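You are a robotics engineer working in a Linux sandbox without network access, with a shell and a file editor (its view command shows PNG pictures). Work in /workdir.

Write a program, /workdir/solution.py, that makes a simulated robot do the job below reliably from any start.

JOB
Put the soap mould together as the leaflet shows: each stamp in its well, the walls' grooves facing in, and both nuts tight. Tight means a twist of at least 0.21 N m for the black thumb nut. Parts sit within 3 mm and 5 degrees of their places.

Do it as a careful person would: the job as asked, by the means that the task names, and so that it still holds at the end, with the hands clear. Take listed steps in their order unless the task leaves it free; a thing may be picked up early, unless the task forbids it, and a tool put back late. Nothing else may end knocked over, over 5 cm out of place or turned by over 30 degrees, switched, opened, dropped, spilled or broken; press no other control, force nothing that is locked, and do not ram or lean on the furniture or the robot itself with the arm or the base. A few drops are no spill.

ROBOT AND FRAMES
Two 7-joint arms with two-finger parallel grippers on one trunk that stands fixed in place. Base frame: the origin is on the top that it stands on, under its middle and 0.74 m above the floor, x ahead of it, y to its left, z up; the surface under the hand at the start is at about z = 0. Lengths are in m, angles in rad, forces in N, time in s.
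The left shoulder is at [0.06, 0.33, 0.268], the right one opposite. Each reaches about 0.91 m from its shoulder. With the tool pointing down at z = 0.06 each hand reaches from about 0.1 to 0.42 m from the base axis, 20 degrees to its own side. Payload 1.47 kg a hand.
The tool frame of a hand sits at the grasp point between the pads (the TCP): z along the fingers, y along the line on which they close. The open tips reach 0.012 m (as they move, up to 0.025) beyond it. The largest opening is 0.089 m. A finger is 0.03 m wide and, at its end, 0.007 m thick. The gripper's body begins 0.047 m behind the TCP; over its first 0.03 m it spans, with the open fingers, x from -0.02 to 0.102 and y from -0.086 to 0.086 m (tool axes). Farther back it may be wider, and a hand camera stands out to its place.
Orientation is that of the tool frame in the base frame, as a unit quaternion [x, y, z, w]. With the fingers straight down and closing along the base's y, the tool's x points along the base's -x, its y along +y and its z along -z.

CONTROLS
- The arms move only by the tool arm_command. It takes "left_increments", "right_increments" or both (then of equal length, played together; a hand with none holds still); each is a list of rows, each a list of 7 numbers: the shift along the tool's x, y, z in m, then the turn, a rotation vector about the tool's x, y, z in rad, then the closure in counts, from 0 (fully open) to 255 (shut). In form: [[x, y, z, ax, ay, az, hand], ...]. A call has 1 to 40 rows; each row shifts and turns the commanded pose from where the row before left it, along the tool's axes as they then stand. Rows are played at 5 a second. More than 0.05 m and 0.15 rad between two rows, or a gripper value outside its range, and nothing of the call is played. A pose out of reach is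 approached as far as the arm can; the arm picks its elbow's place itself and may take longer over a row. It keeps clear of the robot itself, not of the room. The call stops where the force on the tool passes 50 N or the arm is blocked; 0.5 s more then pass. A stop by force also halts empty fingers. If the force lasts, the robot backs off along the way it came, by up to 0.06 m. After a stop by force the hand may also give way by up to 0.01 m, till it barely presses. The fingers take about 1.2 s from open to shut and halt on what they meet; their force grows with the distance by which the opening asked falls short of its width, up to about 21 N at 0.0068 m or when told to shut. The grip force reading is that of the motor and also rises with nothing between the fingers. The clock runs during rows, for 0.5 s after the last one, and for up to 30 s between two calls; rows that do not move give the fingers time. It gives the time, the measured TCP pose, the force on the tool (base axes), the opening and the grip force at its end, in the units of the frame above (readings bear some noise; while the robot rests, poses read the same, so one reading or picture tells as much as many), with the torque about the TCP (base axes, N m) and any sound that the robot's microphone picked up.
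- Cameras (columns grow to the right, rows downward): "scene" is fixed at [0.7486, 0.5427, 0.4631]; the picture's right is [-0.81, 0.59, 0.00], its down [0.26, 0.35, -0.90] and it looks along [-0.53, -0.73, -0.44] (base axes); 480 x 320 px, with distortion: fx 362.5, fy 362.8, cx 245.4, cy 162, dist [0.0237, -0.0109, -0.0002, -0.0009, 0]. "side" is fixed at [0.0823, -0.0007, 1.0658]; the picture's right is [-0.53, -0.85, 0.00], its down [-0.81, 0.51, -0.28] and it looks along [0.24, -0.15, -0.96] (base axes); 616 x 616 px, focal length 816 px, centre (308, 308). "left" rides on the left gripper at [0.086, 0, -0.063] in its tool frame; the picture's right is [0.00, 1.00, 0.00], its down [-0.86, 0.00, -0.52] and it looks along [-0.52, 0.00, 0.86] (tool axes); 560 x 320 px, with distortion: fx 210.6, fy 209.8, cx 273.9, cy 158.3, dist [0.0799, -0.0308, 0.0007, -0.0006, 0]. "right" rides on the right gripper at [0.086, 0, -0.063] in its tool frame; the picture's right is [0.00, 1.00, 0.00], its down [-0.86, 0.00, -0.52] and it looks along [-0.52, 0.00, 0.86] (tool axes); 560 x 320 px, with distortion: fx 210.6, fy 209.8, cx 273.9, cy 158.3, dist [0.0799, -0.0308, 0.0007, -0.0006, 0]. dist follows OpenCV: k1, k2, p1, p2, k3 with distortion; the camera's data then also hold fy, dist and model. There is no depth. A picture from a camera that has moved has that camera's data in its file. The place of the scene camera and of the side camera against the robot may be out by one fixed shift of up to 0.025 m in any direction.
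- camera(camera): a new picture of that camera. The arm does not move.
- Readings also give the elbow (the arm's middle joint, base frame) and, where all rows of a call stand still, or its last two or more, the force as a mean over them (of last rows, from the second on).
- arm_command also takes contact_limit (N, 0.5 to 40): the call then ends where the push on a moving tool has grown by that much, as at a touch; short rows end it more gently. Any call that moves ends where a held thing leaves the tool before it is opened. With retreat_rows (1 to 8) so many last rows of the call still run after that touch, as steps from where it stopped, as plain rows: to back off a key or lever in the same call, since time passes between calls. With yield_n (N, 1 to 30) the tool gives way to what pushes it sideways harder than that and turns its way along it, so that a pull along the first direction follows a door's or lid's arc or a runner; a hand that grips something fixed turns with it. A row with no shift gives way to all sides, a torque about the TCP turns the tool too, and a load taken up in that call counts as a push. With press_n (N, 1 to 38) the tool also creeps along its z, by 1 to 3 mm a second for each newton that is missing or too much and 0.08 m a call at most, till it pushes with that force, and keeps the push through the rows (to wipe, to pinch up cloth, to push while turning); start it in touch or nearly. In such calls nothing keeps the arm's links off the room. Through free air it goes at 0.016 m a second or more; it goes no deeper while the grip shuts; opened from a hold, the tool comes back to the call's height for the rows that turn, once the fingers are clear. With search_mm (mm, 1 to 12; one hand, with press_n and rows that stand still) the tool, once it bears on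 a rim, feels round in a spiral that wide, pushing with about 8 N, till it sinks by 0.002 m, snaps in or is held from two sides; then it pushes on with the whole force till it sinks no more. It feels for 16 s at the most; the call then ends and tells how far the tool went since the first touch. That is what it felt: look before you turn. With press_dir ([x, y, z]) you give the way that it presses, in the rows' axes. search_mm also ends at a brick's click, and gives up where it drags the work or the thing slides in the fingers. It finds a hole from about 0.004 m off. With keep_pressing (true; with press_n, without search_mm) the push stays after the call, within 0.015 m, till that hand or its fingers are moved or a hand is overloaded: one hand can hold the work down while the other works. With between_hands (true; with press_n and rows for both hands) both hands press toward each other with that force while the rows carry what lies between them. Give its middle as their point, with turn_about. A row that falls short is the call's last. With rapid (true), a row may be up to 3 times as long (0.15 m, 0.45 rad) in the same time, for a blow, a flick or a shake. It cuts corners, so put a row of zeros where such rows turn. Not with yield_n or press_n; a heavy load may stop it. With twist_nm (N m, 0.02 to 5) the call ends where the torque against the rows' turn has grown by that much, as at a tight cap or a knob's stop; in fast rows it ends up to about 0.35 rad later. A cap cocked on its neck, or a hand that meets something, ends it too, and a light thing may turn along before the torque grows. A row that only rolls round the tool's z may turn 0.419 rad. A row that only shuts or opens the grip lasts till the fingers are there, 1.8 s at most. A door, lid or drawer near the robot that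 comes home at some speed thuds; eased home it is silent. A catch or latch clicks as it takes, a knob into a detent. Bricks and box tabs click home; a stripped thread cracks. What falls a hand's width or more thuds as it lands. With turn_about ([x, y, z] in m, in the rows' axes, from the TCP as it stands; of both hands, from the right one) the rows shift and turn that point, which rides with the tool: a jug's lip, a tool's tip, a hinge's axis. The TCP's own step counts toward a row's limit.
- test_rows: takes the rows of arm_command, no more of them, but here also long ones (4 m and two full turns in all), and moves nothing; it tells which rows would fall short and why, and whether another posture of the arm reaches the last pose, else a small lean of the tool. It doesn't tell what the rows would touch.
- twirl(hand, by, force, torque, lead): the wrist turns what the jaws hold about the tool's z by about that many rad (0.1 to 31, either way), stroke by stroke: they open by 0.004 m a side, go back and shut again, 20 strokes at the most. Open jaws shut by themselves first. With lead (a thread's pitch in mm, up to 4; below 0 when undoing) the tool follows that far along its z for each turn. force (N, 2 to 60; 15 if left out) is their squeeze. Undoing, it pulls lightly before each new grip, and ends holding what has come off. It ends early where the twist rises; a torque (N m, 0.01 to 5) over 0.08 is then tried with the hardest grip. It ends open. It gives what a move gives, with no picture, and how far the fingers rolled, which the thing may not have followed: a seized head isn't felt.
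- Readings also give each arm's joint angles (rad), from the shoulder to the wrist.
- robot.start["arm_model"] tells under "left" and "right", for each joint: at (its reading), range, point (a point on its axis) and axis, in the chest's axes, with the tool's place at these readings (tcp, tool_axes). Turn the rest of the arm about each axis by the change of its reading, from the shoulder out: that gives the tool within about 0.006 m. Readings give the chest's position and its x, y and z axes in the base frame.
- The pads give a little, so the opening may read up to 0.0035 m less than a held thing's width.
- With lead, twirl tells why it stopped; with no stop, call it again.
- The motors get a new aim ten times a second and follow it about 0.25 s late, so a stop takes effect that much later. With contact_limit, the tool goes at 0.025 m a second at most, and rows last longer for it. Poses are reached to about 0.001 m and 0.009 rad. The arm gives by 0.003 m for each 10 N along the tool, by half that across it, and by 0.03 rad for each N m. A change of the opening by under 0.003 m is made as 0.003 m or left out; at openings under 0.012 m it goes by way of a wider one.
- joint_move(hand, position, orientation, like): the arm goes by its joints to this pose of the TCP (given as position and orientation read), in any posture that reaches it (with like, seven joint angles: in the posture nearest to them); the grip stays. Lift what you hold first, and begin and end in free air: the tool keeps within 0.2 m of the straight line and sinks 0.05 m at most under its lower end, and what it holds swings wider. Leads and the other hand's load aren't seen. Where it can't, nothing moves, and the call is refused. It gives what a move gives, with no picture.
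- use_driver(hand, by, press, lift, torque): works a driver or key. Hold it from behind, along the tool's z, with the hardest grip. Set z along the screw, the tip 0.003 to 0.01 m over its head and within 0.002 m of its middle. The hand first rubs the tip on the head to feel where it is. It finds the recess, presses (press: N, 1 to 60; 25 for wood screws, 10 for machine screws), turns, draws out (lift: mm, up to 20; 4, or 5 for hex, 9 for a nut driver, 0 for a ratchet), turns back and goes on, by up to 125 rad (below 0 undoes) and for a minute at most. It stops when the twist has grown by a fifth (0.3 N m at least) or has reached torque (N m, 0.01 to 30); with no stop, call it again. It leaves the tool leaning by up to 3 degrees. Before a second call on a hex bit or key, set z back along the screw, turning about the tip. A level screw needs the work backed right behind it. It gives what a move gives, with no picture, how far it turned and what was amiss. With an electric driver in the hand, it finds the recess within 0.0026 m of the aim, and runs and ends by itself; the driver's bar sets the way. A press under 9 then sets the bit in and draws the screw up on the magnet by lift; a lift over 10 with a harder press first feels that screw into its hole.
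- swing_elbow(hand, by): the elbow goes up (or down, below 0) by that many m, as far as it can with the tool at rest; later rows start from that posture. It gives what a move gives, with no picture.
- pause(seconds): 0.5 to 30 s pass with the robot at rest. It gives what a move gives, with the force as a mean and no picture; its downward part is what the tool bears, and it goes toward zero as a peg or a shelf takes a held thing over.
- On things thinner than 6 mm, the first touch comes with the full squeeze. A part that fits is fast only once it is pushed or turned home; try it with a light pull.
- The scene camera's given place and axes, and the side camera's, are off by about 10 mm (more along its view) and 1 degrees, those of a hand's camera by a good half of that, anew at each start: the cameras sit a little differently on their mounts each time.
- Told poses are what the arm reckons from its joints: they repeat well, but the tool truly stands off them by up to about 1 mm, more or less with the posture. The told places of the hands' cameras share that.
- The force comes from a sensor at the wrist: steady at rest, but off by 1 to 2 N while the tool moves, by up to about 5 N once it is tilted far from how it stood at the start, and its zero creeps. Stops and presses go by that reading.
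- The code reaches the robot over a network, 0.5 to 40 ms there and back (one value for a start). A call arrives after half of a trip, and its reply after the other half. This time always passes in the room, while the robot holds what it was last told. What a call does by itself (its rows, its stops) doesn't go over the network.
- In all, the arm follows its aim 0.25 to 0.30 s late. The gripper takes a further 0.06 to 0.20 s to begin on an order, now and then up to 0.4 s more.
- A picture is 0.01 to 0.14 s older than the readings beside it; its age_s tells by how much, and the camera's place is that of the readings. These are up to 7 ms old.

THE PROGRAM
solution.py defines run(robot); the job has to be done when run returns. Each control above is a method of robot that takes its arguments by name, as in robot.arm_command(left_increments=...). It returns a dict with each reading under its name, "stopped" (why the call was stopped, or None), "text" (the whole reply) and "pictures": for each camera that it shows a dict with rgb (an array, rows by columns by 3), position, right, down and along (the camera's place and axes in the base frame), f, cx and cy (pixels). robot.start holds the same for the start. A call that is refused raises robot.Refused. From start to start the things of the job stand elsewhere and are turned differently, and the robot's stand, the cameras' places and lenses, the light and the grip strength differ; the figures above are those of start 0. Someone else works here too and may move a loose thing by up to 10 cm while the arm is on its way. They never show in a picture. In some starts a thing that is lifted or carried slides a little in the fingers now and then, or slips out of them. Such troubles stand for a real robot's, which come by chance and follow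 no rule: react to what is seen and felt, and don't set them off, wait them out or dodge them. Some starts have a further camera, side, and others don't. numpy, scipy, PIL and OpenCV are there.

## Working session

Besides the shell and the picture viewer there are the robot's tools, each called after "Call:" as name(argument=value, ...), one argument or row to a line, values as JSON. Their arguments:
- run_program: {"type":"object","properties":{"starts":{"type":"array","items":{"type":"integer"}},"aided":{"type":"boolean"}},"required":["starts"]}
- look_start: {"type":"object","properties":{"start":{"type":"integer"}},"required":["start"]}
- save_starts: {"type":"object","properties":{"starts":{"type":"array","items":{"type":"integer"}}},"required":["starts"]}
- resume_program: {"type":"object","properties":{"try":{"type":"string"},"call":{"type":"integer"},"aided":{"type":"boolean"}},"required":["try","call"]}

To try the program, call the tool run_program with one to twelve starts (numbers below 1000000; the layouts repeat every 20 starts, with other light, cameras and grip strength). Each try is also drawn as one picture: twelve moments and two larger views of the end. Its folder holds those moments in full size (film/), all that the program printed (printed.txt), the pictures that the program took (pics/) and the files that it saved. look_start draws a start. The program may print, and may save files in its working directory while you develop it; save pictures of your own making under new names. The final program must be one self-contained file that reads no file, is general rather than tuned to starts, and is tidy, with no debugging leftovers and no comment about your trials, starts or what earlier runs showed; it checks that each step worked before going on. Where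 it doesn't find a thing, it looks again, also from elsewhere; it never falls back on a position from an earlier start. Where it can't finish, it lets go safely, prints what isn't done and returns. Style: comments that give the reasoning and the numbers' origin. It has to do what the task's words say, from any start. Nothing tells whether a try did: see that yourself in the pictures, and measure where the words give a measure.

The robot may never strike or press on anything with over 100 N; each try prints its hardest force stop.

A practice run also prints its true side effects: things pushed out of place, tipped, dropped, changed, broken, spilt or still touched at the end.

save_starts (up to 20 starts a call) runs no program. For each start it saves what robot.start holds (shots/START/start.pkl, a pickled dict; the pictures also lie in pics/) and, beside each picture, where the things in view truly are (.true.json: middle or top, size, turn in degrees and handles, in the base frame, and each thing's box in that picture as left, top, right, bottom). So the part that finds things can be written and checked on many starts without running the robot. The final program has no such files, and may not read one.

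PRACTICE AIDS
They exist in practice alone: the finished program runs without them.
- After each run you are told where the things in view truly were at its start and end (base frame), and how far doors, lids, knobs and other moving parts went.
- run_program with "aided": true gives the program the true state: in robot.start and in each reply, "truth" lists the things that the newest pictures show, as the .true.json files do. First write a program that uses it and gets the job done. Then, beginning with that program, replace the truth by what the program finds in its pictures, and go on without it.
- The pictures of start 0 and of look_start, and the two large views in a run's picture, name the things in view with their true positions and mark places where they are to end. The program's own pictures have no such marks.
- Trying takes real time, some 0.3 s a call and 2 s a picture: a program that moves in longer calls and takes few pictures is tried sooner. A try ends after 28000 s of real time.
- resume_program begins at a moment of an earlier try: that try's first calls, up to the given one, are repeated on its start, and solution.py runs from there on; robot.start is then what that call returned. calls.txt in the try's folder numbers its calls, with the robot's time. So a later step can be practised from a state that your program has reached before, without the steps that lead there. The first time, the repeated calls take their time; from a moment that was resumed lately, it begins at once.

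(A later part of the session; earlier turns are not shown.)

```bash
cd /workdir && cat src/10_head.py src/15_shapes.py src/16_parts.py
```

```text
"""Puts the soap mould together in the leaflet's order."""
from functools import cache

import cv2
import numpy as np
from scipy import fft
from scipy.spatial.transform import Rotation
import sys; sys.path.insert(0, '/workdir'); from dev import dev, recorder  # dev

MM = 0.001
DEG = np.pi / 180
EX, EY, EZ = np.eye(3)


# --------------------------------------------------------------------------------------
# Poses are 4 x 4 matrices; lengths are in m.
# --------------------------------------------------------------------------------------

def shift(x=0.0, y=0.0, z=0.0):
    pose = np.eye(4)
    pose[:3, 3] = x, y, z
    return pose


def turn(axis, angle=1.0):
    pose = np.eye(4)
    pose[:3, :3] = cv2.Rodrigues(np.asarray(axis, float) * angle)[0]
    return pose


def step(six):
    """The pose that a shift and a rotation vector describe, as in a row of arm_command."""
    return shift(*six[:3]) @ turn(six[3:6])


def six_of(pose):
    return np.r_[pose[:3, 3], Rotation.from_matrix(pose[:3, :3]).as_rotvec()]


def inv(pose):
    return np.linalg.inv(pose)


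def apply(pose, points):
    return np.asarray(points, float) @ pose[:3, :3].T + pose[:3, 3]


def unit(vectors):
    return vectors / np.maximum(np.linalg.norm(vectors, axis=-1, keepdims=True), 1e-12)


def yaw_of(pose):
    return np.arctan2(pose[1, 0], pose[0, 0])


def wrap(angle):
    return (angle + np.pi) % (2 * np.pi) - np.pi


def pointing_down(position, yaw):
    """A tool pose with the fingers down and the camera's side (the tool's x) towards yaw."""
    return shift(*position) @ turn(EZ, yaw) @ turn(EX, np.pi)


# --------------------------------------------------------------------------------------
# Shapes
# --------------------------------------------------------------------------------------

class Box:
    def __init__(self, pose, half):
        self.pose, self.half = pose, np.asarray(half, float)

    @staticmethod
    def between(x, y, z):
        """A box from its ranges in mm."""
        ends = np.array([x, y, z], float) * MM
        return Box(shift(*ends.mean(1)), abs(ends[:, 1] - ends[:, 0]) / 2)

    def moved(self, pose):
        return Box(pose @ self.pose, self.half)

    def grown(self, margin):
        return Box(self.pose, self.half + margin)

    def corners(self):
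        return apply(self.pose, (np.array(list(np.ndindex(2, 2, 2))) * 2 - 1) * self.half)

    def hides(self, points, eye):
        to_box = inv(self.pose)
        start = apply(to_box, points)
        ray = apply(to_box, eye) - start + 1e-9
        first, second = (-self.half - start) / ray, (self.half - start) / ray
        enter, leave = np.minimum(first, second).max(1), np.maximum(first, second).min(1)
        return (leave > np.maximum(enter, 0)) & (enter < 1)


def clearance(boxes, others):
    """The least gap between two sets of boxes along their separating axes; below 0 they overlap."""
    if not len(boxes) or not len(others):
        return np.inf
    poses, halves = (np.array([getattr(box, name) for box in (*boxes, *others)]) for name in ("pose", "half"))
    first, second = np.indices((len(boxes), len(others))).reshape(2, -1) + [[0], [len(boxes)]]
    apart = poses[second, :3, 3] - poses[first, :3, 3]
    radii = np.linalg.norm(halves, axis=1)
    rough = np.linalg.norm(apart, axis=1) - radii[first] - radii[second]
    near = rough < 0.03
    if not near.any():
        return rough.min()
    first, second, apart = first[near], second[near], apart[near]
    a, b = poses[first, :3, :3].swapaxes(1, 2), poses[second, :3, :3].swapaxes(1, 2)
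    axes = unit(np.concatenate([a, b, np.cross(a[:, :, None], b[:, None] + 1e-6).reshape(-1, 9, 3) + 1e-9], 1))
    extent = sum((abs(axes @ own.swapaxes(1, 2)) * halves[index, None]).sum(2) for own, index in ((a, first), (b, second)))
    return (abs(np.einsum("nij,nj->ni", axes, apart)) - extent).max(1).min()


class Shape:
    """Edges to look for in pictures, and boxes that stand for the solid."""

    def __init__(self, spacing):
        self.spacing, self.rows, self.boxes, self.screens = spacing * MM, np.zeros((0, 13)), [], []

    def add(self, points, tangents, first, second, weight):
        """Edge points (mm) with the normals of the two faces that meet there."""
        columns = np.broadcast_arrays(np.asarray(points) * MM, unit(np.asarray(tangents, float)), first, second)
        self.rows = np.r_[self.rows, np.c_[np.hstack(columns), np.full(len(points), weight)]]

    def line(self, a, b, first=EZ, second=EZ, weight=1.0):
        a, b = np.array(a, float), np.array(b, float)
        count = max(1, int(np.linalg.norm(b - a) * MM / self.spacing))
        self.add(a + (b - a) * ((np.arange(count) + 0.5) / count)[:, None], b - a, first, second, weight)

    def polygon(self, corners, z, weight=1.0):
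        for a, b in zip(corners, corners[1:] + corners[:1]):
            self.line([*a, z], [*b, z], weight=weight)

    def circle(self, centre, radius, face=EZ, outer=False, weight=1.0, arc=(0, 360)):
        count = int(radius * MM * (arc[1] - arc[0]) * DEG / self.spacing)
        angles = (arc[0] + (arc[1] - arc[0]) * (np.arange(count) + 0.5) / count) * DEG
        out = np.c_[np.cos(angles), np.sin(angles), np.zeros(count)]
        self.add(np.array(centre) + radius * out, np.cross(EZ, out), face, out if outer else face, weight)

    def visible_edges(self, eye):
        points, tangents, first, second, weights = np.split(self.rows, [3, 6, 9, 12], axis=1)
        sight = unit(eye - points)
        keep = np.maximum((sight * first).sum(1), (sight * second).sum(1)) > 0.05
        for box in self.screens:
            keep[keep] = ~box.hides(points[keep] + 1.5 * MM * sight[keep], eye)
        return points[keep], tangents[keep], weights[keep, 0]

    def outline(self, pose):
        """The edges that a pose puts into the x-y plane."""
        points, tangents = apply(pose, self.rows[:, :3]), self.rows[:, 3:6] @ pose[:3, :3].T
        keep = (abs(points[:, 2]) < 0.1 * MM) & (abs(tangents[:, 2]) < 0.1)
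        return points[keep], tangents[keep], self.rows[keep, 12]


# All sizes are in mm, measured in close-up pictures. The base's frame lies in the middle of its
# top face, with x along it.
BASE_TOP = 33 * MM
WELL_X, WELL_Y, WELL_DEPTH = 62, 27, 5
POST_TOP, STUD_X, COLLAR_TOP, STUD_TOP = 38, 132, 40.5, 60


def base_shape():
    shape = Shape(3)
    shape.polygon([(-148, -76), (148, -76), (148, 76), (-148, 76)], 0)
    for a in (-1, 1):
        for x in (-WELL_X, 0, WELL_X):
            # A well's rim blurs into the edge of its floor, so it counts for little.
            shape.circle([x, a * WELL_Y, 0], 19, weight=0.3)
        shape.circle([a * STUD_X, 0, COLLAR_TOP], 9, weight=1.5)
        shape.screens += [Box.between([a * 123, a * 141], [-9, 9], [0, COLLAR_TOP - 1]),
                          Box.between([a * 128, a * 136], [-4, 4], [0, STUD_TOP])]
        for b in (-1, 1):
            peg = [(83.1, 44.1), (90.1, 44.1), (90.1, 51.1), (83.1, 51.1)]
            angle = [(90.6, 51.6), (101.6, 51.6), (101.6, 41.2), (105.6, 41.2),
                     (105.6, 66.6), (80.2, 66.6), (80.2, 62.6), (90.6, 62.6)]
            for corners in (peg, angle):
                shape.polygon([(a * x, b * y) for x, y in corners], POST_TOP)
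            shape.screens.append(Box.between([a * 79.5, a * 106], [b * 40.5, b * 67], [0, POST_TOP - 0.5]))
    shape.boxes = shape.screens + [Box.between([-148, 148], [-76, 76], [-BASE_TOP / MM, 0])]
    return shape


def leaflet_shape():
    """An A3 sheet with x up its slope, and the stand behind it."""
    shape = Shape(6)
    shape.polygon([(-148, -209), (148, -209), (148, 209), (-148, 209)], 0)
    shape.boxes = [Box.between([-150, 150], [-212, 212], [-150, 0])]
    return shape


BASE, LEAFLET = base_shape(), leaflet_shape()
LEAFLET_SLOPE = turn(EY, -60 * DEG)


def tip_reach(opening):
    """How far the tips reach beyond the TCP; they swing back as the jaws open (felt on the table)."""
    return np.interp(opening, [0.010, 0.037, 0.054, 0.072, 0.089], [0.025, 0.0242, 0.022, 0.018, 0.012])


@cache
def finger_boxes(opening):
    half, tip = max(opening, 0) / 2 / MM, tip_reach(opening) / MM
    boxes = []
    for side in (-1, 1):
        boxes += [Box.between([-15.5, 15.5], [side * half, side * (half + 7)], [tip - 16, tip]),
                  Box.between([-15.5, 15.5], [side * half, side * (half + 12)], [tip - 45, tip - 16]),
                  Box.between([-15.5, 15.5], [side * half, side * (half + 20)], [tip - 62, tip - 45]),
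                  Box.between([-15.5, 15.5], [side * (half + 5), side * (half + 42)], [tip - 85, tip - 58])]
    return boxes



CAMERA_BOX = Box.between([15, 103], [-15, 15], [-80, -47])
BODY_BOXES = [Box.between([-38, 38], [-50, 50], [-150, -60]), Box.between([-45, 45], [-45, 45], [-290, -150])]


def gripper_boxes(opening):
    """The fingers, the camera on its arm, the gripper's body and the wrist, in the tool's frame."""
    return finger_boxes(opening) + [CAMERA_BOX] + BODY_BOXES


def moved(boxes, pose):
    return [box.moved(pose) for box in boxes]


def lowest(boxes):
    return min(box.pose[2, 3] - abs(box.pose[2, :3]) @ box.half for box in boxes)

CUT = 2.6       # half the width of a groove or slot


def plate_shape(length, thickness, grooves=(), slots=(), slot_side=1):
    """A wall or divider, 40 high, about its middle. Grooves are on +y; slots reach half way."""
    a, b, shape = length / 2, thickness / 2, Shape(1.5)
    for up in (-1, 1):
        z, face = 20 * up, up * EZ
        through = list(slots) if up == slot_side else []
        for side in (-1, 1):
            cuts = through + list(grooves if side > 0 else [])
            ends = [-a] + [x + s * CUT for x in cuts for s in (-1, 1)] + [a]
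            for begin, end in zip(ends[::2], ends[1::2]):
                shape.line([begin, side * b, z], [end, side * b, z], face, side * EY, 0.4)
            shape.line([side * a, -b, z], [side * a, b, z], face, side * EX, 1.5)
            shape.line([up * a, side * b, -20], [up * a, side * b, 20], up * EX, side * EY, 0.6)
            for x in grooves:
                shape.line([x + side * CUT, b - 4, z], [x + side * CUT, b, z], face, face, 1.5)
            for x in through:
                shape.line([x + side * CUT, -b, z], [x + side * CUT, b, z], face, face, 1.5)
            for x in slots:
                shape.line([x + up * CUT, side * b, 0], [x + up * CUT, side * b, 20 * slot_side],
                           side * EY, side * EY, 0.6)
        for x in grooves:
            shape.line([x - CUT, b - 4, z], [x + CUT, b - 4, z], face, face)
            shape.line([x + up * CUT, b, -20], [x + up * CUT, b, 20], EY, EY, 0.6)
    shape.boxes = [Box.between([-a, a], [-b, b], [-20, 20])]
    return shape


def disc_shape(radius, height, hole=0):
    shape = Shape(1.5)
    for up in (-1, 1):
        shape.circle([0, 0, up * height / 2], radius, up * EZ, outer=True)
        if hole:
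            shape.circle([0, 0, up * height / 2], hole, up * EZ)
    # Three boxes turned against each other stand for the round.
    box = Box.between([-0.93 * radius, 0.93 * radius], [-radius / 2, radius / 2], [-height / 2, height / 2])
    shape.boxes = [box.moved(turn(EZ, angle * DEG)) for angle in (0, 60, 120)]
    return shape


def bar_shape():
    shape = Shape(2)
    for up in (-1, 1):
        for side in (-1, 1):
            shape.line([-121, side * 7, 6 * up], [121, side * 7, 6 * up], up * EZ, side * EY, 0.5)
            shape.circle([side * STUD_X, 0, 6 * up], 13, up * EZ, outer=True,
                         arc=(-145, 145) if side > 0 else (35, 325))
            shape.circle([side * STUD_X, 0, 6 * up], 4.6, up * EZ, weight=1.5)
    shape.boxes = [Box.between([-121, 121], [-7, 7], [-6, 6]),
                   Box.between([-145, -119], [-12, 12], [-6, 6]), Box.between([119, 145], [-12, 12], [-6, 6])]
    return shape


class Kind:
    """A sort of part, with its frame in its middle.

    'colour' has the ranges of hue (degrees), saturation (%) and value that it shows in light and
    shade. A half turn about an axis in 'same' changes nothing, one about 'twin' only its grooves
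    or slots. Its 'seats' are x, y, z and yaw on the base; it meets its guides 'entry' above them.
    """

    def __init__(self, name, size, shape, colour, seats, entry, same=(), twin=None):
        self.name, self.shape, self.colour, self.entry = name, shape, np.array(colour, float), entry * MM
        self.size = self.length, self.width, self.height = np.array(size) * MM
        self.seats = [shift(x * MM, y * MM, z * MM) @ turn(EZ, yaw * DEG) for x, y, z, yaw in seats]
        self.round = self.length == self.width
        self.twins = [np.eye(4)] + ([] if twin is None else [turn(twin, np.pi)])
        self.alike = [np.eye(4)] + [turn(axis, np.pi) for axis in same]
        if self.round:
            self.alike = [flip @ turn(EZ, yaw * DEG) for flip in self.alike for yaw in range(0, 360, 15)]
        # Points just inside the solid, where its colour is to be seen.
        t = np.linspace(-1, 1, 12, endpoint=False)
        x, y = (0.3 * np.cos(np.pi * t), 0.3 * np.sin(np.pi * t)) if self.round else (0.4 * t, 0 * t)
        self.core = np.array([(a * self.length, b * self.width, side * (self.height / 2 - 1.5 * MM))
                              for a, b in zip(x, y) for side in (-1, 1)])

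    def coloured(self, rgb):
        hue, saturation, value = np.moveaxis(cv2.cvtColor(np.float32(rgb), cv2.COLOR_RGB2HSV), -1, 0)
        low, high = self.colour.T
        return (((hue - low[0]) % 360 <= high[0] - low[0]) & (low[1] <= 100 * saturation)
                & (100 * saturation <= high[1]) & (low[2] <= value) & (value <= high[2]))

    def below_middle(self, pose):
        """How far the part reaches under its middle."""
        up = abs(pose[2, :3])
        return (np.hypot(*up[:2]) * self.width + up[2] * self.height if self.round else up @ self.size) / 2


def stamp_kind(name, colour, x):
    seats = [(x, side * WELL_Y, 14.5 / 2 - WELL_DEPTH, 0) for side in (-1, 1)]
    return Kind(name + " stamp", (36, 36, 14.5), disc_shape(18, 14.5), colour, seats, WELL_DEPTH)


# The leaflet has the lavender stamps on the left, the pine in the middle and the honey on the right.
STAMPS = [stamp_kind("lavender", [(250, 345), (20, 70), (30, 255)], -WELL_X),
          stamp_kind("pine", [(70, 160), (26, 85), (20, 190)], 0),
          stamp_kind("honey", [(32, 56), (60, 100), (70, 255)], WELL_X)]
WOOD = [(20, 50), (18, 62), (90, 255)]
LONG_WALL = Kind("long wall", (180, 10, 40), plate_shape(180, 10, grooves=(-31, 31)), WOOD,
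                 [(0, -57, 20, 0), (0, 57, 20, 180)], POST_TOP, same=[EY], twin=EZ)
SHORT_WALL = Kind("short wall", (102, 10, 40), plate_shape(102, 10, grooves=(0,)), WOOD,
                  [(96, 0, 20, 90), (-96, 0, 20, -90)], POST_TOP, same=[EY], twin=EZ)
LONG_DIVIDER = Kind("long divider", (189, 4, 40), plate_shape(189, 4, slots=(-31, 31)), [(0, 360), (0, 24), (90, 255)],
                    [(0, 0, 20, 0)], 40, same=[EZ], twin=EX)
CROSS_DIVIDER = Kind("cross divider", (111, 4, 40), plate_shape(111, 4, slots=(0,), slot_side=-1),
                     [(195, 235), (22, 85), (40, 255)], [(31, 0, 20, 90), (-31, 0, 20, 90)], 40, same=[EZ], twin=EX)
BAR = Kind("clamp bar", (290, 14, 12), bar_shape(), [(-15, 11), (28, 100), (50, 255)],
           [(0, 0, 46, 0)], STUD_TOP - 40, same=[EX, EY, EZ])
NUT = Kind("thumb nut", (30, 30, 17), disc_shape(14.5, 17, 3.8), [(0, 360), (0, 42), (0, 125)],
           [(side * STUD_X, 0, 52 + 17 / 2, 0) for side in (-1, 1)], STUD_TOP - 52, same=[EX])
KINDS = STAMPS + [LONG_WALL, SHORT_WALL, LONG_DIVIDER, CROSS_DIVIDER, BAR, NUT]     # in the leaflet's order
```

```bash
cd /workdir && cat src/20_view.py src/30_find.py
```

```text
# --------------------------------------------------------------------------------------
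# Pictures and edge fits
# --------------------------------------------------------------------------------------

class View:
    """A picture of a hand camera. Its pose follows that hand's calibration."""

    def __init__(self, picture, hand):
        self.hand, self.opening = hand, hand.opening
        axes = np.array([picture["right"], picture["down"], picture["along"]], float).T
        # The place comes from the tool's reading, since moves are reckoned in that; the picture's
        # axes have more digits than the tool's quaternion.
        self.tool = shift(*hand.pose[:3, 3])
        self.tool[:3, :3] = Rotation.from_matrix(axes @ CAMERA_IN_TOOL[:3, :3].T).as_matrix()
        self.told = self.tool @ CAMERA_IN_TOOL
        self.focal = np.array([picture["f"], picture.get("fy", picture["f"])], float)
        self.centre = np.array([picture["cx"], picture["cy"]], float)
        self.dist = np.array(picture.get("dist", np.zeros(5)), float)
        self.rgb = cv2.GaussianBlur(np.asarray(picture["rgb"], np.float32), (0, 0), 0.6)
        self.mask_fingers()

    @property
    def pose(self):
        return self.told @ self.hand.mount

    def pixels(self, local):
        """Pixels of points given in the camera's frame."""
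        depth = np.maximum(local[..., 2], 1e-3)
        x, y = local[..., 0] / depth, local[..., 1] / depth
        k1, k2, p1, p2, k3 = self.dist
        r2 = np.minimum(x * x + y * y, 2.6)     # past the corners the polynomial folds back
        gain = 1 + r2 * (k1 + r2 * (k2 + r2 * k3))
        bent = [x * gain + 2 * p1 * x * y + p2 * (r2 + 2 * x * x),
                y * gain + p1 * (r2 + 2 * y * y) + 2 * p2 * x * y]
        return np.stack(bent, -1) * self.focal + self.centre

    def project(self, points):
        return self.pixels(apply(inv(self.pose), points))

    def shows(self, pixels, border=3):
        """Which pixels lie in the picture and beside the fingers."""
        inner = np.clip(pixels, border, np.array(self.rgb.shape[1::-1]) - 1 - border)
        columns, rows = np.moveaxis(np.int32(inner.round()), -1, 0)
        return (inner == pixels).all(-1) & (self.fingers[rows, columns] == 0)

    def sample(self, pixels):
        pixels = pixels.astype(np.float32)
        return cv2.remap(self.rgb, pixels[..., 0], pixels[..., 1], cv2.INTER_LINEAR, borderMode=cv2.BORDER_REPLICATE)

    def mask_fingers(self):
        self.fingers = np.zeros(self.rgb.shape[:2], np.uint8)
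        to_camera = inv(CAMERA_IN_TOOL @ self.hand.mount)
        for box in finger_boxes(self.opening):
            corners = self.pixels(apply(to_camera, box.grown(0.7 * MM).corners()))
            cv2.fillConvexPoly(self.fingers, cv2.convexHull(np.int32(corners.round())), 1)

    def from_above(self, grid):
        """The picture as it falls on a grid of points, and where it shows them."""
        local = apply(inv(self.pose), grid)
        pixels = self.pixels(local)
        return self.sample(pixels), self.shows(pixels) & (local[..., 2] > 0.02)

    def edge_offsets(self, pixels, normals, reach):
        """For each pixel, how far along its normal the best edge lies, and how strong that is."""
        steps = np.arange(-reach - 1.0, reach + 1.01, 0.5)
        line = pixels[:, None] + steps[:, None] * normals[:, None]
        along = normals[:, None, ::-1] * [1, -1]
        profile = sum(self.sample(line + k * along) for k in (-1, 0, 1)) / 3
        slope = np.linalg.norm(profile[:, 2:] - profile[:, :-2], axis=2)
        before, here, after = slope[:, :-2], slope[:, 1:-1], slope[:, 2:]
        steps = steps[2:-2]
        nearness = np.exp(-(steps / reach) ** 2)
        merit = np.sqrt(here) * nearness * ((here >= before) & (here > after))
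        best = np.arange(len(pixels)), merit.argmax(1)
        curve = np.minimum(before[best] - 2 * here[best] + after[best], -1e-6)
        offsets = steps[best[1]] + np.clip(0.25 * (before[best] - after[best]) / curve, -0.25, 0.25)
        # Grain and contrast both grow with the root of the brightness, so shade does not matter.
        strength = here[best] / np.sqrt(profile.mean((1, 2)) + 10) * (merit[best] > 0)
        return offsets, strength


class Fit:
    """A pose found in pictures: 'support' is the share of the expected edges that are there."""

    def __init__(self, pose, support, count):
        self.pose, self.support, self.count = pose, support, count


def edge_terms(view, shape, pose, reach, others=()):
    """Compares a shape's visible edges with a picture.

    Gives the edge points, their offsets in pixels, their weights, the edges' strengths, and how
    the offsets change as the points shift in the shape's frame.
    """
    to_camera = inv(view.pose) @ pose
    eye = inv(to_camera)[:3, 3]
    points, tangents, weights = shape.visible_edges(eye)
    local = apply(to_camera, points)
    pixels = view.pixels(local)
    keep = view.shows(pixels, reach + 2) & (local[:, 2] > 0.02)
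    for box in others:
        keep[keep] = ~box.hides(apply(pose, points[keep]), view.pose[:3, 3])
    points, tangents, weights, local, pixels = (a[keep] for a in (points, tangents, weights, local, pixels))
    if not len(points):
        return points, weights, weights, weights, points
    rates = np.stack([view.pixels(local + 1e-5 * to_camera[:3, k]) - pixels for k in range(3)], -1) / 1e-5
    running = np.einsum("nij,nj->ni", rates, tangents)
    normals = unit(running)[:, ::-1] * [1, -1]
    offsets, strength = view.edge_offsets(pixels, normals, reach)
    # Points that crowd into one pixel tell no more than one would.
    weights = weights * np.minimum(1, np.linalg.norm(running, axis=1) * shape.spacing / 2)
    return points, offsets, weights, strength, np.einsum("ni,nij->nj", normals, rates)


def fit(views, shape, start, spread, reaches=(5, 3.5, 2.5, 2, 1.5), others=(), mount_of=None):
    """Draws a shape onto its edges in the views, by Gauss-Newton steps with a shrinking search.

    'spread' tells how far the pose may be from 'start' along and about the shape's axes. With
    'mount_of', that hand's camera mount is fitted as well.
    """
    mount_spread = [8 * MM] * 3 + [1 * DEG] * 3     # "a good half" of 10 mm and 1 degree
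    stiffness = 1 / np.r_[np.maximum(spread, 1e-7), mount_spread] ** 2
    pose, support, count = start, 0.0, 0.0
    for reach in reaches if views else ():
        rates, offsets, weights, strengths = [], [], [], []
        for view in views:
            points, offset, weight, strength, rate = edge_terms(view, shape, pose, reach, others)
            to_camera = inv(view.pose) @ pose
            seen_rate = rate @ to_camera[:3, :3].T * (view.hand is mount_of)
            rates.append(np.c_[rate, np.cross(points, rate),
                               -seen_rate, -np.cross(apply(to_camera, points), seen_rate)])
            offsets.append(offset), weights.append(weight), strengths.append(strength)
        rates, offsets, weights, strengths = map(np.concatenate, (rates, offsets, weights, strengths))
        count = weights.sum()
        if count < 5:
            return Fit(start, 0.0, count)
        trust = strengths ** 2 / (strengths ** 2 + 0.4 ** 2)
        away = np.r_[six_of(inv(start) @ pose), six_of(mount_of.mount) if mount_of else np.zeros(6)]
        change = np.zeros(12)
        for _ in range(6):
            left = offsets - rates @ change
            weight = weights * trust / (1 + (left / (0.3 * reach)) ** 2)
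            change = np.linalg.solve((rates.T * weight) @ rates + np.diag(stiffness),
                                     (rates.T * weight) @ offsets - stiffness * away)
        pose = pose @ step(change[:6])
        if mount_of:
            mount_of.mount = mount_of.mount @ step(change[6:])
        support = (weights * trust * np.exp(-(left / 0.9) ** 2)).sum() / count
    return Fit(pose, support, count)


class Plan:
    """Several views laid over the x-y plane of a frame, as a map with x down its rows."""

    def __init__(self, views, frame, area, pitch):
        self.frame, self.pitch = frame @ shift(area[0], area[2]), pitch
        x, y = np.meshgrid(np.arange(0, area[1] - area[0], pitch), np.arange(0, area[3] - area[2], pitch),
                           indexing="ij")
        grid = apply(self.frame, np.stack([x, y, 0 * x], -1))
        self.images, self.seen = map(np.array, zip(*(view.from_above(grid) for view in views)))
        # Edge directions go in as doubled angles, so that clutter and edges off the plane cancel.
        edges = []
        for image in np.sqrt(self.images + 10):
            gx, gy = cv2.Sobel(image, -1, 0, 1) / 8, cv2.Sobel(image, -1, 1, 0) / 8
            xx, yy, xy = (gx * gx).sum(2), (gy * gy).sum(2), (gx * gy).sum(2)
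            edges.append((xx - yy + 2j * xy) / (xx + yy + 0.2 ** 2))
        self.edges = self.mean(edges)

    def mean(self, maps):
        """The mean over the views that show a place; what only one of them shows counts for less."""
        return (np.array(maps) * self.seen).sum(0) / (self.seen.sum(0) + np.float32(0.3))

    def match(self, outline, yaws):
        """For each place, how well the outline (points, tangents, weights) fits, and at which yaw."""
        points, tangents, weights = outline
        margin = int(np.hypot(*points[:, :2].T).max() / self.pitch) + 2
        size = [fft.next_fast_len(count + margin) for count in self.edges.shape]
        spectrum = fft.fft2(np.complex64(self.edges), size)
        best, best_yaw = np.full(self.edges.shape, -1.0), np.zeros(self.edges.shape)
        for yaw in yaws:
            cells = np.int32(np.round(apply(turn(EZ, yaw), points)[:, :2] / self.pitch))
            template = np.zeros(size, np.complex64)
            np.add.at(template, tuple(cells.T), -weights * np.exp(2j * (np.arctan2(*tangents.T[1::-1]) + yaw)))
            score = fft.ifft2(spectrum * fft.fft2(template).conj()).real[:best.shape[0], :best.shape[1]]
            score = score / weights[weights > 0].sum()
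            best_yaw[score > best] = yaw
            best = np.maximum(best, score)
        return best, best_yaw

    def peaks(self, score, yaws, least, most, apart=8 * MM):
        """The scores and poses of the best places."""
        size = 2 * int(apart / self.pitch) + 1
        cells = np.argwhere((score >= cv2.dilate(score, np.ones((size, size), np.uint8))) & (score > least))
        return [(score[row, column], self.frame @ shift(row * self.pitch, column * self.pitch) @ turn(EZ, yaws[row, column]))
                for row, column in cells[np.argsort(-score[tuple(cells.T)])][:most]]


# --------------------------------------------------------------------------------------
# Finding things
# --------------------------------------------------------------------------------------

TABLE = (0.05, 0.62, -0.72, 0.66)       # the ranges of x and y that the hands reach
FELT = 8 * MM                           # the tray and the rack are boards with felt on them
FLOORS = np.array([0, FELT, 2 * FELT])  # the highest is that of the bar's supports
SURE, PLAUSIBLE, DOUBTFUL = 0.6, 0.45, 0.3      # for the share of a thing's edges that are seen
LEVEL = [8 * MM, 8 * MM, 0.3 * MM, 0.1 * DEG, 0.1 * DEG, 3 * DEG]   # spread of what stands on the table


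def levelled(pose, height):
    return shift(*pose[:2, 3], height) @ turn(EZ, yaw_of(pose))


def find_base(views, others=()):
    """The best fit of the base in any one view, since a camera not yet calibrated misjudges distances."""
    points, tangents, weights = BASE.outline(np.eye(4))
    starts = []
    for view in views:
        plan = Plan([view], shift(z=BASE_TOP), TABLE, 4 * MM)
        score, yaws = plan.match((points, tangents, np.ones_like(weights)), np.arange(0, 180, 3) * DEG)
        starts += [(score, view, pose) for score, pose in plan.peaks(score, yaws, 0.1, 2)]
    fits = [fit([view], BASE, pose, [8 * MM] * 3 + [1 * DEG] * 3, (5, 4, 3, 2, 1.5), others)
            for _, view, pose in sorted(starts, key=lambda start: -start[0])[:10]]
    return max(fits, key=lambda found: found.support * min(found.count, 200), default=None)


def calibrate(hand, views, base):
    """Fits a hand's camera mount to the base, from the middle view outwards; gives the base's fit."""
    middle = len(views) // 2
    for some in (views[middle:middle + 1], views[middle - 1:middle + 2], views, views):
        found = fit(some, BASE, levelled(base, BASE_TOP), LEVEL, (12, 9, 6, 4, 3, 2) if len(some) < len(views)
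                    else (6, 4, 3, 2, 1.5, 1.5), mount_of=hand)
        base = found.pose
    return found


def find_leaflet(views):
    """The leaflet's pose, or None. It leans back by 30 degrees somewhere ahead of the base."""
    starts = []
    for foot in np.arange(0.38, 0.62, 0.008):
        plan = Plan(views, shift(foot) @ LEAFLET_SLOPE, (-0.02, 0.32, -0.55, 0.45), 4 * MM)
        starts += plan.peaks(*plan.match(LEAFLET.outline(np.eye(4)), np.arange(-8, 9, 2) * DEG), 0.15, 1)
    fits = [fit(views, LEAFLET, pose, [10 * MM] * 3 + [2 * DEG] * 3)
            for _, pose in sorted(starts, key=lambda start: -start[0])[:3]]
    best = max(fits, key=lambda found: found.support, default=None)
    return best.pose if best and best.support > 0.3 else None


class Thing:
    """A part where it was seen; 'quality' tells how well its edges and its colour were there."""

    def __init__(self, kind, pose, quality=1.0, count=0.0):
        self.kind, self.pose, self.quality, self.count = kind, pose, quality, count

    @property
    def place(self):
        return self.pose[:3, 3]

    @property
    def tilt(self):
        return np.arccos(min(abs(self.pose[2, 2]), 1))

    def boxes(self):
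        return [box.moved(self.pose) for box in self.kind.shape.boxes]


def nearest_views(views, point, most=6):
    """The closest views that show a point, all of one hand, as the arms disagree by a little."""
    views = sorted((view for view in views if view.shows(view.project(point[None]), 10)[0]
                    and (point - view.pose[:3, 3]) @ view.pose[:3, 2] > 0),
                   key=lambda view: np.linalg.norm(view.pose[:3, 3] - point))
    by_hand = [[view for view in views if view.hand is hand][:most] for hand in {view.hand for view in views}]
    return max(by_hand, default=[],
               key=lambda some: sum(np.linalg.norm(view.pose[:3, 3] - point) ** -2 for view in some))


def colour_share(views, kind, pose, others=()):
    points = apply(pose, kind.core)
    points = points[points[:, 2] >= np.median(points[:, 2]) - 2 * MM]
    hits = []
    for view in views:
        pixels = view.project(points)
        keep = view.shows(pixels)
        for box in others:
            keep &= ~box.hides(points, view.pose[:3, 3])
        hits += list(kind.coloured(view.sample(pixels[None]))[0, keep])
    return np.mean(hits) if hits else 0.0


def examine(views, kind, start, spread, others=(), reaches=(5, 3.5, 2.5, 2, 1.5)):
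    """Fits a part near a start pose, either way round."""
    others = [box for box in others
              if np.linalg.norm(box.pose[:3, 3] - start[:3, 3]) < np.linalg.norm(box.half) + kind.length / 2 + 0.08]
    fits = [fit(views, kind.shape, start @ twin, spread, reaches, others) for twin in kind.twins]
    best = max(fits, key=lambda found: found.support)
    colour = min(1, colour_share(views, kind, best.pose, others) / 0.6)
    return Thing(kind, best.pose, best.support * colour, best.count)


def rests(kind):
    """The ways a part may lie, the likelier first: its attitudes and the heights of its top.

    It lies on the table or on the felt of the tray or rack, 8 mm higher; the bar also on its
    supports. Discs that are tilted or on edge are tried from wherever their colour shows.
    """
    floors = np.array([16, 8, 0] if kind is BAR else [8, 0]) * MM
    attitudes = [np.eye(4)] + ([turn(EX, np.pi / 2)] if len(kind.twins) > 1 else [])
    return [(attitude, floors + 2 * kind.below_middle(attitude)) for attitude in attitudes]


class Search:
    """Looks for parts in an area of the table, in the given views."""

    def __init__(self, views, area=TABLE):
        self.views, self.area, self.plans = views, area, {}

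    def plan(self, height):
        level = round(height / (2 * MM))
        if level not in self.plans:
            self.plans[level] = Plan(self.views, shift(z=level * 2 * MM), self.area, 1.5 * MM)
        return self.plans[level]

    def colours(self, kind, plan, radius):
        share = plan.mean([kind.coloured(image) for image in plan.images])
        return cv2.GaussianBlur(np.float32(share), (0, 0), radius / plan.pitch)

    def outlines(self, kind, attitude, tops):
        down = shift(z=-kind.below_middle(attitude)) @ attitude
        yaws = [0] if kind.round else np.arange(0, np.pi, 6 * MM / kind.length)
        starts = []
        for top in tops:
            plan = self.plan(top)
            score, yaw = plan.match(kind.shape.outline(down), yaws)
            colour = np.minimum(1, 2 * self.colours(kind, plan, 6 * MM if kind.round else 1.5 * MM))
            starts += [(score, shift(z=top - pose[2, 3]) @ pose @ down)
                       for score, pose in plan.peaks(score * colour, yaw, 0.2, 8)]
        return [pose for _, pose in sorted(starts, key=lambda start: -start[0])]

    def blobs(self, kind):
        """Places where a disc's colour stands out. Felt has the nut's colour but is less dark."""
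        plan = self.plan(0.016)
        score = self.colours(kind, plan, 6 * MM)
        if kind is NUT:
            bright = np.float32(plan.mean(np.log(plan.images.max(-1) + 10)))
            inner, outer = (cv2.GaussianBlur(bright, (0, 0), radius / plan.pitch) for radius in (6 * MM, 18 * MM))
            score = score * (outer - inner) * (plan.seen.sum(0) > 1)
        else:
            score = score - self.colours(kind, plan, 18 * MM)
        return [pose for _, pose in plan.peaks(score, 0 * score, 0.08, 6)]

    def tumbled(self, kind, place, others):
        """The best fit of a disc at any tilt."""
        views = nearest_views(self.views, place, 4)
        starts = [shift(*place) @ turn(EZ, yaw) @ turn(EX, tilt * DEG)
                  for tilt in (25, 55, 90) for yaw in np.arange(0, 360 if tilt < 90 else 180, 45) * DEG]
        spread = [6 * MM] * 3 + [15 * DEG] * 3
        fits = sorted((fit(views, kind.shape, start, spread, (5, 3.5, 2.5)) for start in starts),
                      key=lambda found: -found.support)
        return max((examine(nearest_views(self.views, place), kind, found.pose, spread, others, (3, 2, 1.5))
                    for found in fits[:3]), key=lambda thing: thing.quality)

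    def find(self, kind, count, others):
        """Up to 'count' parts of a kind that lie clear of the boxes in 'others', the best first."""
        found = []

        def free(thing):
            return clearance(thing.boxes(), others) > -3 * MM and -6 * MM < thing.place[2] - kind.below_middle(thing.pose) < 0.05

        def best(least):
            kept = []
            for thing in sorted(found, key=lambda thing: -thing.quality):
                if thing.quality > least and all(clearance(thing.boxes(), other.boxes()) > -3 * MM for other in kept):
                    kept.append(thing)
            return kept[:count]

        for attitude, tops in rests(kind):
            if len(best(SURE)) < count:
                tilt = 15 * DEG if kind.round else 4 * DEG
                starts = [start for start in self.outlines(kind, attitude, tops) if free(Thing(kind, start))]
                found += filter(free, (examine(nearest_views(self.views, start[:3, 3]), kind, start,
                                               [4 * MM] * 3 + [tilt] * 3, others) for start in starts[:2 * count + 4]))
        if kind.round and len(best(SURE)) < count:
            sure = [box for thing in best(SURE) for box in thing.boxes()]
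            places = [pose[:3, 3] for pose in self.blobs(kind) if clearance([Box(pose, [MM] * 3)], others + sure) > 0]
            found += filter(free, (self.tumbled(kind, place, others) for place in places[:count + 2]))
        self.found = found
        return best(DOUBTFUL)


def disc_pose(place, normal):
    """A disc's pose with its z up and its x level."""
    normal = normal * (1 if normal[2] >= 0 else -1)
    yaw = np.arctan2(normal[0], -normal[1]) if normal[2] < np.cos(0.5 * DEG) else 0
    return shift(*place) @ turn(EZ, yaw) @ turn(EX, np.arccos(min(normal[2], 1)))
```

```bash
cd /workdir && cat src/50_hand.py src/55_grips.py
```

```text
# --------------------------------------------------------------------------------------
# Moving a hand
# --------------------------------------------------------------------------------------

CAMERA_IN_TOOL = np.array([[0.0, -0.8563, -0.5164, 0.086],
                           [1.0, 0.0, 0.0, 0.0],
                           [0.0, -0.5164, 0.8563, -0.063],
                           [0.0, 0.0, 0.0, 1.0]])
COUNTS = [255, 225, 200, 150, 100, 50, 0]                       # closure against opening, as read
OPENINGS = [0.0, 0.0101, 0.0187, 0.0367, 0.0538, 0.0722, 0.0889]
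WIDE = OPENINGS[-1]
SAFE = 0.125            # above the studs with the nuts on them, the tallest things but the leaflet
ELBOW_OUT = 0.40        # the forearm stands 0.11 out from the elbow, and furniture may be near


class Mishap(Exception):
    """A step did not work out; the part is looked for anew and the step is tried again."""


def raised(pose, height):
    return shift(z=height) @ pose


def tilt_of(tool):
    return np.arccos(np.clip(-tool[2, 2], -1, 1))


def looking(at, yaw, lean, distance):
    """The tool pose that has a point in the middle of its picture. A lean raises the camera's side."""
    pose = pointing_down([0, 0, 0], yaw) @ turn(EY, lean)
    camera = pose @ CAMERA_IN_TOOL
    return shift(*(np.asarray(at) - distance * camera[:3, 2] - camera[:3, 3])) @ pose


class Arm:
    """The joints of one arm. Left to itself, the arm swings its elbow out as the tool turns and
    does not mind the room, so long ways are gone by the joints, in postures chosen here."""

    def __init__(self, start, name):
        model = start["arm_model"][name]
        self.at, self.range, self.axes = (np.array(model[key], float) for key in ("at", "range", "axis"))
        self.points = np.array(model["point"]) + start["chest position"]
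        self.tool = shift(*np.add(model["tcp"], start["chest position"]))
        self.tool[:3, :3] = Rotation.from_matrix(np.transpose(model["tool_axes"])).as_matrix()
        self.shoulder = self.points[0]
        self.side = np.sign(self.shoulder[1])
        # Elbow and wrist keep off their stops and off the straight line, so that rows can go on from there.
        self.range += [0.12, -0.12]
        self.range[3], self.range[5, 0] = (0.25, 3.12), 0.12

    def bearing(self, point):
        return np.arctan2(*(point[:2] - self.shoulder[:2])[::-1])

    def radius(self, point):
        return np.linalg.norm(point[:2] - self.shoulder[:2])

    def outside(self, point, radius):
        """The point, moved away from the shoulder's axis if it is nearer than that."""
        return point + (point - self.shoulder) * [1, 1, 0] * max(0, radius / self.radius(point) - 1)

    def links(self, joints):
        """The joints' points and axes and the tool's pose at these angles."""
        motion, points, axes = np.eye(4), [], []
        for point, axis, angle in zip(self.points, self.axes, joints - self.at):
            points.append(motion[:3, :3] @ point + motion[:3, 3])
            axes.append(motion[:3, :3] @ axis)
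            joint = turn(axis, angle)
            joint[:3, 3] = point - joint[:3, :3] @ point
            motion = motion @ joint
        return np.array(points), np.array(axes), motion @ self.tool

    def solve(self, pose, joints):
        """Newton steps to a pose with the third joint held; gives the angles or None."""
        joints, free = np.array(joints, float), [0, 1, 3, 4, 5, 6]
        for _ in range(25):
            points, axes, tool = self.links(joints)
            error = np.r_[pose[:3, 3] - tool[:3, 3], cv2.Rodrigues(pose[:3, :3] @ tool[:3, :3].T)[0].ravel()]
            if abs(error).max() < 1e-3:
                joints = wrap(joints)
                return joints if ((self.range[:, 0] < joints) & (joints < self.range[:, 1])).all() else None
            rates = np.c_[np.cross(axes, tool[:3, 3] - points), axes][free]
            change = np.linalg.solve(rates @ rates.T + 1e-4 * np.eye(6), rates @ error)
            joints[free] += change / max(1, abs(change).max() / 0.6)
        return None

    def elbow_out(self, joints):
        return self.side * self.links(joints)[0][3, 1]

    def wrist_turn(self, pose):
        """About the last joint's angle: the way out from the shoulder against the camera's side."""
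        sideways = pose[:3, 0] + np.cross(EZ, pose[:3, 1])
        return wrap(self.bearing(pose[:3, 3]) - np.arctan2(sideways[1], sideways[0]))

    def posture(self, pose, like=None):
        """The angles for a pose, with the elbow as in 'like' or as upright as may be; else None."""
        bearing = self.bearing(pose[:3, 3] - 0.2 * pose[:3, 2])
        guesses = [[bearing, -0.2, swivel, 2.0, 0, 1.3, self.wrist_turn(pose)]
                   for swivel in (0, 0.35, -0.35, 0.7, -0.7, 1.05, -1.05)]
        for guess in guesses if like is None else [like] + guesses:
            joints = self.solve(pose, guess)
            # Inwards the camera's pole stands between the arms.
            if joints is not None and 0.16 < self.elbow_out(joints) < ELBOW_OUT:
                return joints
        return None

    def route(self, begin, end, boxes, obstacles, splits=3):
        """Postures that lead from one to another, going straight in the joints, or None."""
        way = [begin + t * (end - begin) for t in np.linspace(0, 1, 13)]
        tools = [self.links(joints)[2] for joints in way]
        swept = [moved(boxes, tool) for tool in tools]
        # Nowhere on the way may things be much worse than they are at its ends.
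        margins = np.array([(lowest(some) - SAFE + 0.01, clearance(some, obstacles) - 0.015,
                             ELBOW_OUT + 0.015 - self.elbow_out(joints)) for some, joints in zip(swept, way)])
        if (margins >= np.minimum(0, np.minimum(margins[0], margins[-1]) - 2 * MM)).all():
            return [end]
        for lift in (0.03, 0.09) if splits else ():
            middle = tools[6].copy()
            middle[:3, 3] = self.outside((tools[0][:3, 3] + tools[-1][:3, 3]) / 2, 0.27) + lift * EZ
            between = self.posture(middle)
            first = between is not None and self.route(begin, between, boxes, obstacles, splits - 1)
            second = first and self.route(between, end, boxes, obstacles, splits - 1)
            if second:
                return first + second
        return None


class Hand(Arm):
    """An arm at work. Rows count from the commanded pose, so that is tracked as 'aim'."""

    def __init__(self, robot, name):
        super().__init__(robot.start, name)
        self.robot, self.name = robot, name
        self.closure = 0
        self.mount = np.eye(4)      # where the camera truly sits, against where it is told to
        self.load = None            # the kind of part in the fingers, with its pose in the tool's frame as 'held'
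        self.held = self.seen_held = self.width = None
        self.note(robot.start)
        self.aim = self.pose.copy()

    def note(self, reply):
        self.reply = reply
        self.pose = shift(*reply[self.name + "_position"])
        self.pose[:3, :3] = Rotation.from_quat(reply[self.name + "_orientation"]).as_matrix()
        self.joints = np.array(reply[self.name + "_joint angles"])
        self.opening = reply[self.name + "_opening"]
        self.force = np.array(reply[self.name + "_ft_force"])
        self.torque = np.array(reply[self.name + "_wrist_torque"])
        return reply

    def check_load(self):
        if self.load and self.opening < 0.5 * self.width:
            kind, self.load = self.load, None
            raise Mishap(f"the {kind.name} slipped out of the fingers")

    def boxes(self):
        return gripper_boxes(self.opening) + (moved(self.load.shape.boxes, self.held) if self.load else [])

    def over(self, tool):
        """The pose above this one at which the hand and its load are at a safe height."""
        return raised(tool, max(0, SAFE - lowest(moved(self.boxes(), tool))))

    def line(self, target, pace=0.03, spin=0.12):
        way, roll = target[:3, 3] - self.aim[:3, 3], six_of(inv(self.aim) @ target)[3:]
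        count = int(np.ceil(max(np.linalg.norm(way) / pace, np.linalg.norm(roll) / spin, 1) - 1e-6))
        return [shift(*(t * way)) @ self.aim @ turn(roll, t) for t in np.arange(1, count + 1) / count]

    def rows(self, poses):
        steps = [[*map(float, six_of(inv(a) @ b)), self.closure] for a, b in zip([self.aim] + poses, poses)]
        return {self.name + "_increments": steps}

    def play(self, poses, **options):
        """Runs through the poses; tells whether it got to the end."""
        for first in range(0, len(poses), 40):
            part = poses[first:first + 40]
            reply = self.note(self.robot.arm_command(**self.rows(part), **options))
            done = not reply["stopped"] and "hand out of reach" not in reply["text"]
            if "row's line" in (reply["stopped"] or ""):
                ends = [self.aim] + part
                line = [a @ step(t * six_of(inv(a) @ b)) for a, b in zip(ends, part) for t in np.linspace(0, 1, 11)]
                self.aim = min(line, key=lambda pose: np.linalg.norm(pose[:3, 3] - self.pose[:3, 3]))
            else:
                self.aim = part[-1] if done else self.pose.copy()
            self.check_load()
            if not done:
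                return False
        return True

    def move(self, target, pace=0.03, settle=0, **options):
        """Goes straight. The arm needs two rows at rest to settle for a picture."""
        return self.play(self.line(target, pace) + [target] * settle, **options)

    def reaches(self, target):
        return "every row is in reach" in self.robot.test_rows(**self.rows(self.line(target)))["text"]

    def rise(self):
        if lowest(moved(self.boxes(), self.aim)) < SAFE - 5 * MM:
            self.move(self.over(self.aim))

    def travel(self, target, obstacles, like=None):
        """Goes to a pose by way of a safe height."""
        self.rise()
        end = self.posture(target, like)
        route = end is not None and self.route(self.joints, end, self.boxes(), obstacles)
        if not route:
            raise Mishap(f"the {self.name} hand has no way to {target[:3, 3].round(2)}")
        for joints in route:
            pose = target if joints is end else self.links(joints)[2]
            try:
                reply = self.note(self.robot.joint_move(
                    hand=self.name, position=pose[:3, 3].tolist(), like=joints.tolist(),
                    orientation=Rotation.from_matrix(pose[:3, :3]).as_quat().tolist()))
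            except self.robot.Refused as refusal:
                raise Mishap(f"the {self.name} hand may not go to {pose[:3, 3].round(2)}: {refusal}")
            self.aim = self.pose.copy() if reply["stopped"] else pose
            self.check_load()
            if reply["stopped"]:
                raise Mishap(f"the {self.name} hand was stopped: {reply['stopped']}")

    def open_to(self, width):
        self.load = None
        self.closure = int(round(np.interp(width, OPENINGS, COUNTS)))
        self.play([self.aim])

    def look(self):
        return View(self.robot.camera(camera=self.name)["pictures"][self.name], self)


# --------------------------------------------------------------------------------------
# Choosing grips
# --------------------------------------------------------------------------------------

class Grip:
    """A way to hold a part: the tool's pose in the part's frame and the width between the pads."""

    def __init__(self, tips, width, cost, straight):
        self.tool, self.width, self.cost, self.straight = tips @ shift(z=-tip_reach(width)), width, cost, straight


@cache
def grips_of(kind):
    """Every grip that is worth a try. Leaning about the closing line takes the wrist away from the
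    shoulder for parts close to it; grips off the middle dodge neighbours."""
    grips, down = [], turn(EX, np.pi)
    if kind.round:
        # A stamp stands 9.5 mm out of its well, and the tips have to stay above the base.
        depths = np.array([13, 9, 6] if kind is NUT else [8, 6, 4.5]) * MM
        for face in [np.eye(4)] if kind is NUT else [np.eye(4), down]:
            for lean in np.array([0, 12, -12, 24, -24, 36, -36, 50, -50, 70, -70, 90]) * DEG:
                for rank, depth in enumerate(depths):
                    past = (depth - kind.height / 2) * np.cos(lean) + (6 * MM if abs(lean) > 60 * DEG else 0)
                    # Sideways, the low corner of a leaning finger comes nearer to the middle.
                    for aside in {0, 8 * MM * np.sign(lean)}:
                        grips.append(Grip(face @ down @ turn(EY, lean) @ shift(aside, 0, past), kind.width,
                                          rank ** 2 + abs(lean) + 40 * abs(aside), lean == 0))
        return grips
    end = kind.length / 2 - 10 * MM
    offsets = [x for x in np.array([0, 14, 27, 40, 55]) * MM if x < end - 5 * MM] + [end] * (kind is not BAR)
    for quarter in range(4):
        width, height = (kind.height, kind.width) if quarter % 2 else (kind.width, kind.height)
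        for rank, depth in enumerate(min(18 * MM, height - 1.2 * MM) * np.array([1, 0.72])):
            for offset in {side * x for x in offsets for side in (-1, 1)}:
                for lean in np.array([0, 10, -10, 20, -20, 30, -30]) * DEG:
                    for yaw in (0, np.pi):
                        tips = (turn(EX, quarter * np.pi / 2) @ shift(offset, 0, height / 2 - depth)
                                @ turn(EZ, yaw) @ down @ turn(EY, lean))
                        grips.append(Grip(tips, width, 1.5 * rank + (offset / 0.03) ** 2 + abs(lean), lean == 0))
    return grips


class Hold:
    """A hand at a part: the tool's pose, the arm's posture, how wide the fingers open there, and a cost."""

    def __init__(self, hand, grip, tool, opening, cost, joints=None):
        self.hand, self.grip, self.tool, self.opening, self.cost, self.joints = hand, grip, tool, opening, cost, joints


class Site:
    """Where a part is to be taken or left: the poses it may have there and what stands around.

    'gaps' are the gaps between pad and part to try for the open fingers, the widest first.
    """

    def __init__(self, kind, poses, obstacles, floor, gaps, barred=(), costs=None, steepest=42 * DEG):
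        self.kind, self.floor, self.gaps, self.barred, self.steepest = kind, floor, gaps, barred, steepest
        self.poses = np.array([pose @ alike for pose in poses for alike in kind.alike])
        self.costs = np.repeat(costs or [0] * len(poses), len(kind.alike))
        place = poses[0][:3, 3]
        self.obstacles = [box for box in obstacles
                          if np.linalg.norm((box.pose[:3, 3] - place)[:2]) < np.linalg.norm(box.half) + 0.3]

    def tools(self, grip):
        """The tool's poses for a grip that come from above, with the cost of their slant."""
        tools = self.poses @ grip.tool
        tilts, slopes = np.arccos(np.clip(-tools[:, 2, 2], -1, 1)), np.arcsin(abs(tools[:, 2, 1]).clip(0, 1))
        good = (tilts < self.steepest) & (slopes < (9 if self.kind.round else 32) * DEG)
        return list(zip(tools[good], (self.costs + (tilts / (20 * DEG)) ** 2 + (slopes / (6 * DEG)) ** 2 * self.kind.round)[good]))

    def least(self, grip):
        return min((cost for _, cost in self.tools(grip)), default=np.inf)

    def hold(self, hand, grip, limit=np.inf):
        """The cheapest hold with a grip that is free and in reach, or None."""
        holds = []
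        for tool, cost in self.tools(grip):
            if cost > limit or lowest(moved(finger_boxes(grip.width), tool)) < self.floor or any(
                    name == hand.name and np.linalg.norm(six_of(inv(bad) @ tool) * [1, 1, 1, 0.05, 0.05, 0.05]) < 8 * MM
                    for name, bad in self.barred):
                continue
            cost += (hand.wrist_turn(tool) / 2.4) ** 4
            # Things that are not looked for, as the bin, are up to 0.07 high.
            cost += (max(0, 0.075 - lowest([CAMERA_BOX.moved(tool)])) / 0.02) ** 2
            for gap in self.gaps:
                opening = max(grip.width + 2 * gap, 0.0135)   # narrower openings are reached by way of a wider one
                room = clearance(moved(gripper_boxes(opening), tool), self.obstacles)
                if room > 1.2 * MM:
                    holds.append(Hold(hand, grip, tool, opening, cost + (5 * MM / min(room, gap + MM, 0.012)) ** 2))
                if room > gap:
                    break
        for hold in sorted((hold for hold in holds if hold.cost < limit), key=lambda hold: hold.cost):
            hold.joints = hand.posture(hold.tool)
            above = raised(hold.tool, SAFE + self.kind.height - lowest(moved(finger_boxes(grip.width), hold.tool)) - 0.018)
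            if hold.joints is not None and hand.posture(above, hold.joints) is not None:
                hold.cost += 2 * abs(hold.joints[2]) + (max(0, hold.joints[3] - 2.95) / 0.12) ** 2
                return hold
        return None


def direct_way(hands, grips, source, target):
    """The cheapest pair of holds that takes a part from one site to another in one grip, or None."""
    best, limit = None, np.inf
    for least, grip in sorted(((grip.cost + source.least(grip) + target.least(grip), grip) for grip in grips),
                              key=lambda pair: pair[0]):
        for hand in hands:
            if least + 1 >= limit:
                return best
            take = source.hold(hand, grip, limit - grip.cost)
            leave = take and target.hold(hand, grip, limit - grip.cost - take.cost)
            if leave and grip.cost + take.cost + leave.cost < limit:
                best, limit = (take, leave), grip.cost + take.cost + leave.cost
    return best


def best_holds(hand, grips, site, most):
    holds = []
    for grip in sorted(grips, key=lambda grip: grip.cost + site.least(grip)):
        if len(holds) < most and np.isfinite(site.least(grip)):
            holds += filter(None, [site.hold(hand, grip)])
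    return holds


def meeting(first, second):
    """A pose for a part, midway between the arms, at which each hand can have its tool pose on it."""
    (_, left), (_, right) = sorted((first, second), key=lambda pair: -pair[0].side)
    across = unit(right[:3, 2] - left[:3, 2])
    upright = np.eye(4)
    upright[:3, :3] = Rotation.align_vectors([EY], [across])[0].as_matrix()
    poses = [shift(0.36, 0, 0.23) @ turn(EY, angle * DEG) @ upright for angle in range(0, 360, 15)]
    # The hands should come from above and have their cameras turned away from the arms.
    for pose in sorted(poses, key=lambda pose: (pose @ (left + right))[2, 2] - 0.2 * (pose @ (left + right))[0, 0])[:8]:
        if all(hand.posture(pose @ tool @ shift(z=back)) is not None for hand, tool in (first, second) for back in (0, -0.07)):
            return pose
    return None


def handover_way(hands, grips, source, target):
    """For a part that lies on its side or upside down: a hold to take it, a grip for the other hand
    from the side that is to be up, and the part's pose as it changes hands. None if there is none."""
    kind, options = source.kind, []
    for giver, taker in (hands, hands[::-1]):
        leaves = best_holds(taker, [grip for grip in grips if grip.straight], target, 10)
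        for take in best_holds(giver, [grip for grip in grips if grip.straight or kind.round], source, 60) if leaves else ():
            giving = moved(gripper_boxes(take.opening), take.grip.tool)
            for leave in leaves:
                for alike in kind.alike:
                    tool = alike @ leave.grip.tool
                    room = clearance(giving, moved(gripper_boxes(leave.grip.width + 0.02), tool))
                    if room > 2 * MM:
                        cost = take.cost + 0.1 * take.grip.cost + leave.cost + leave.grip.cost + (0.02 / room) ** 2
                        options.append((cost, take, leave, tool))
    for _, take, leave, tool in sorted(options, key=lambda option: option[0])[:40]:
        pose = meeting((take.hand, take.grip.tool), (leave.hand, tool))
        if pose is not None:
            return take, leave, tool, pose
    return None
```

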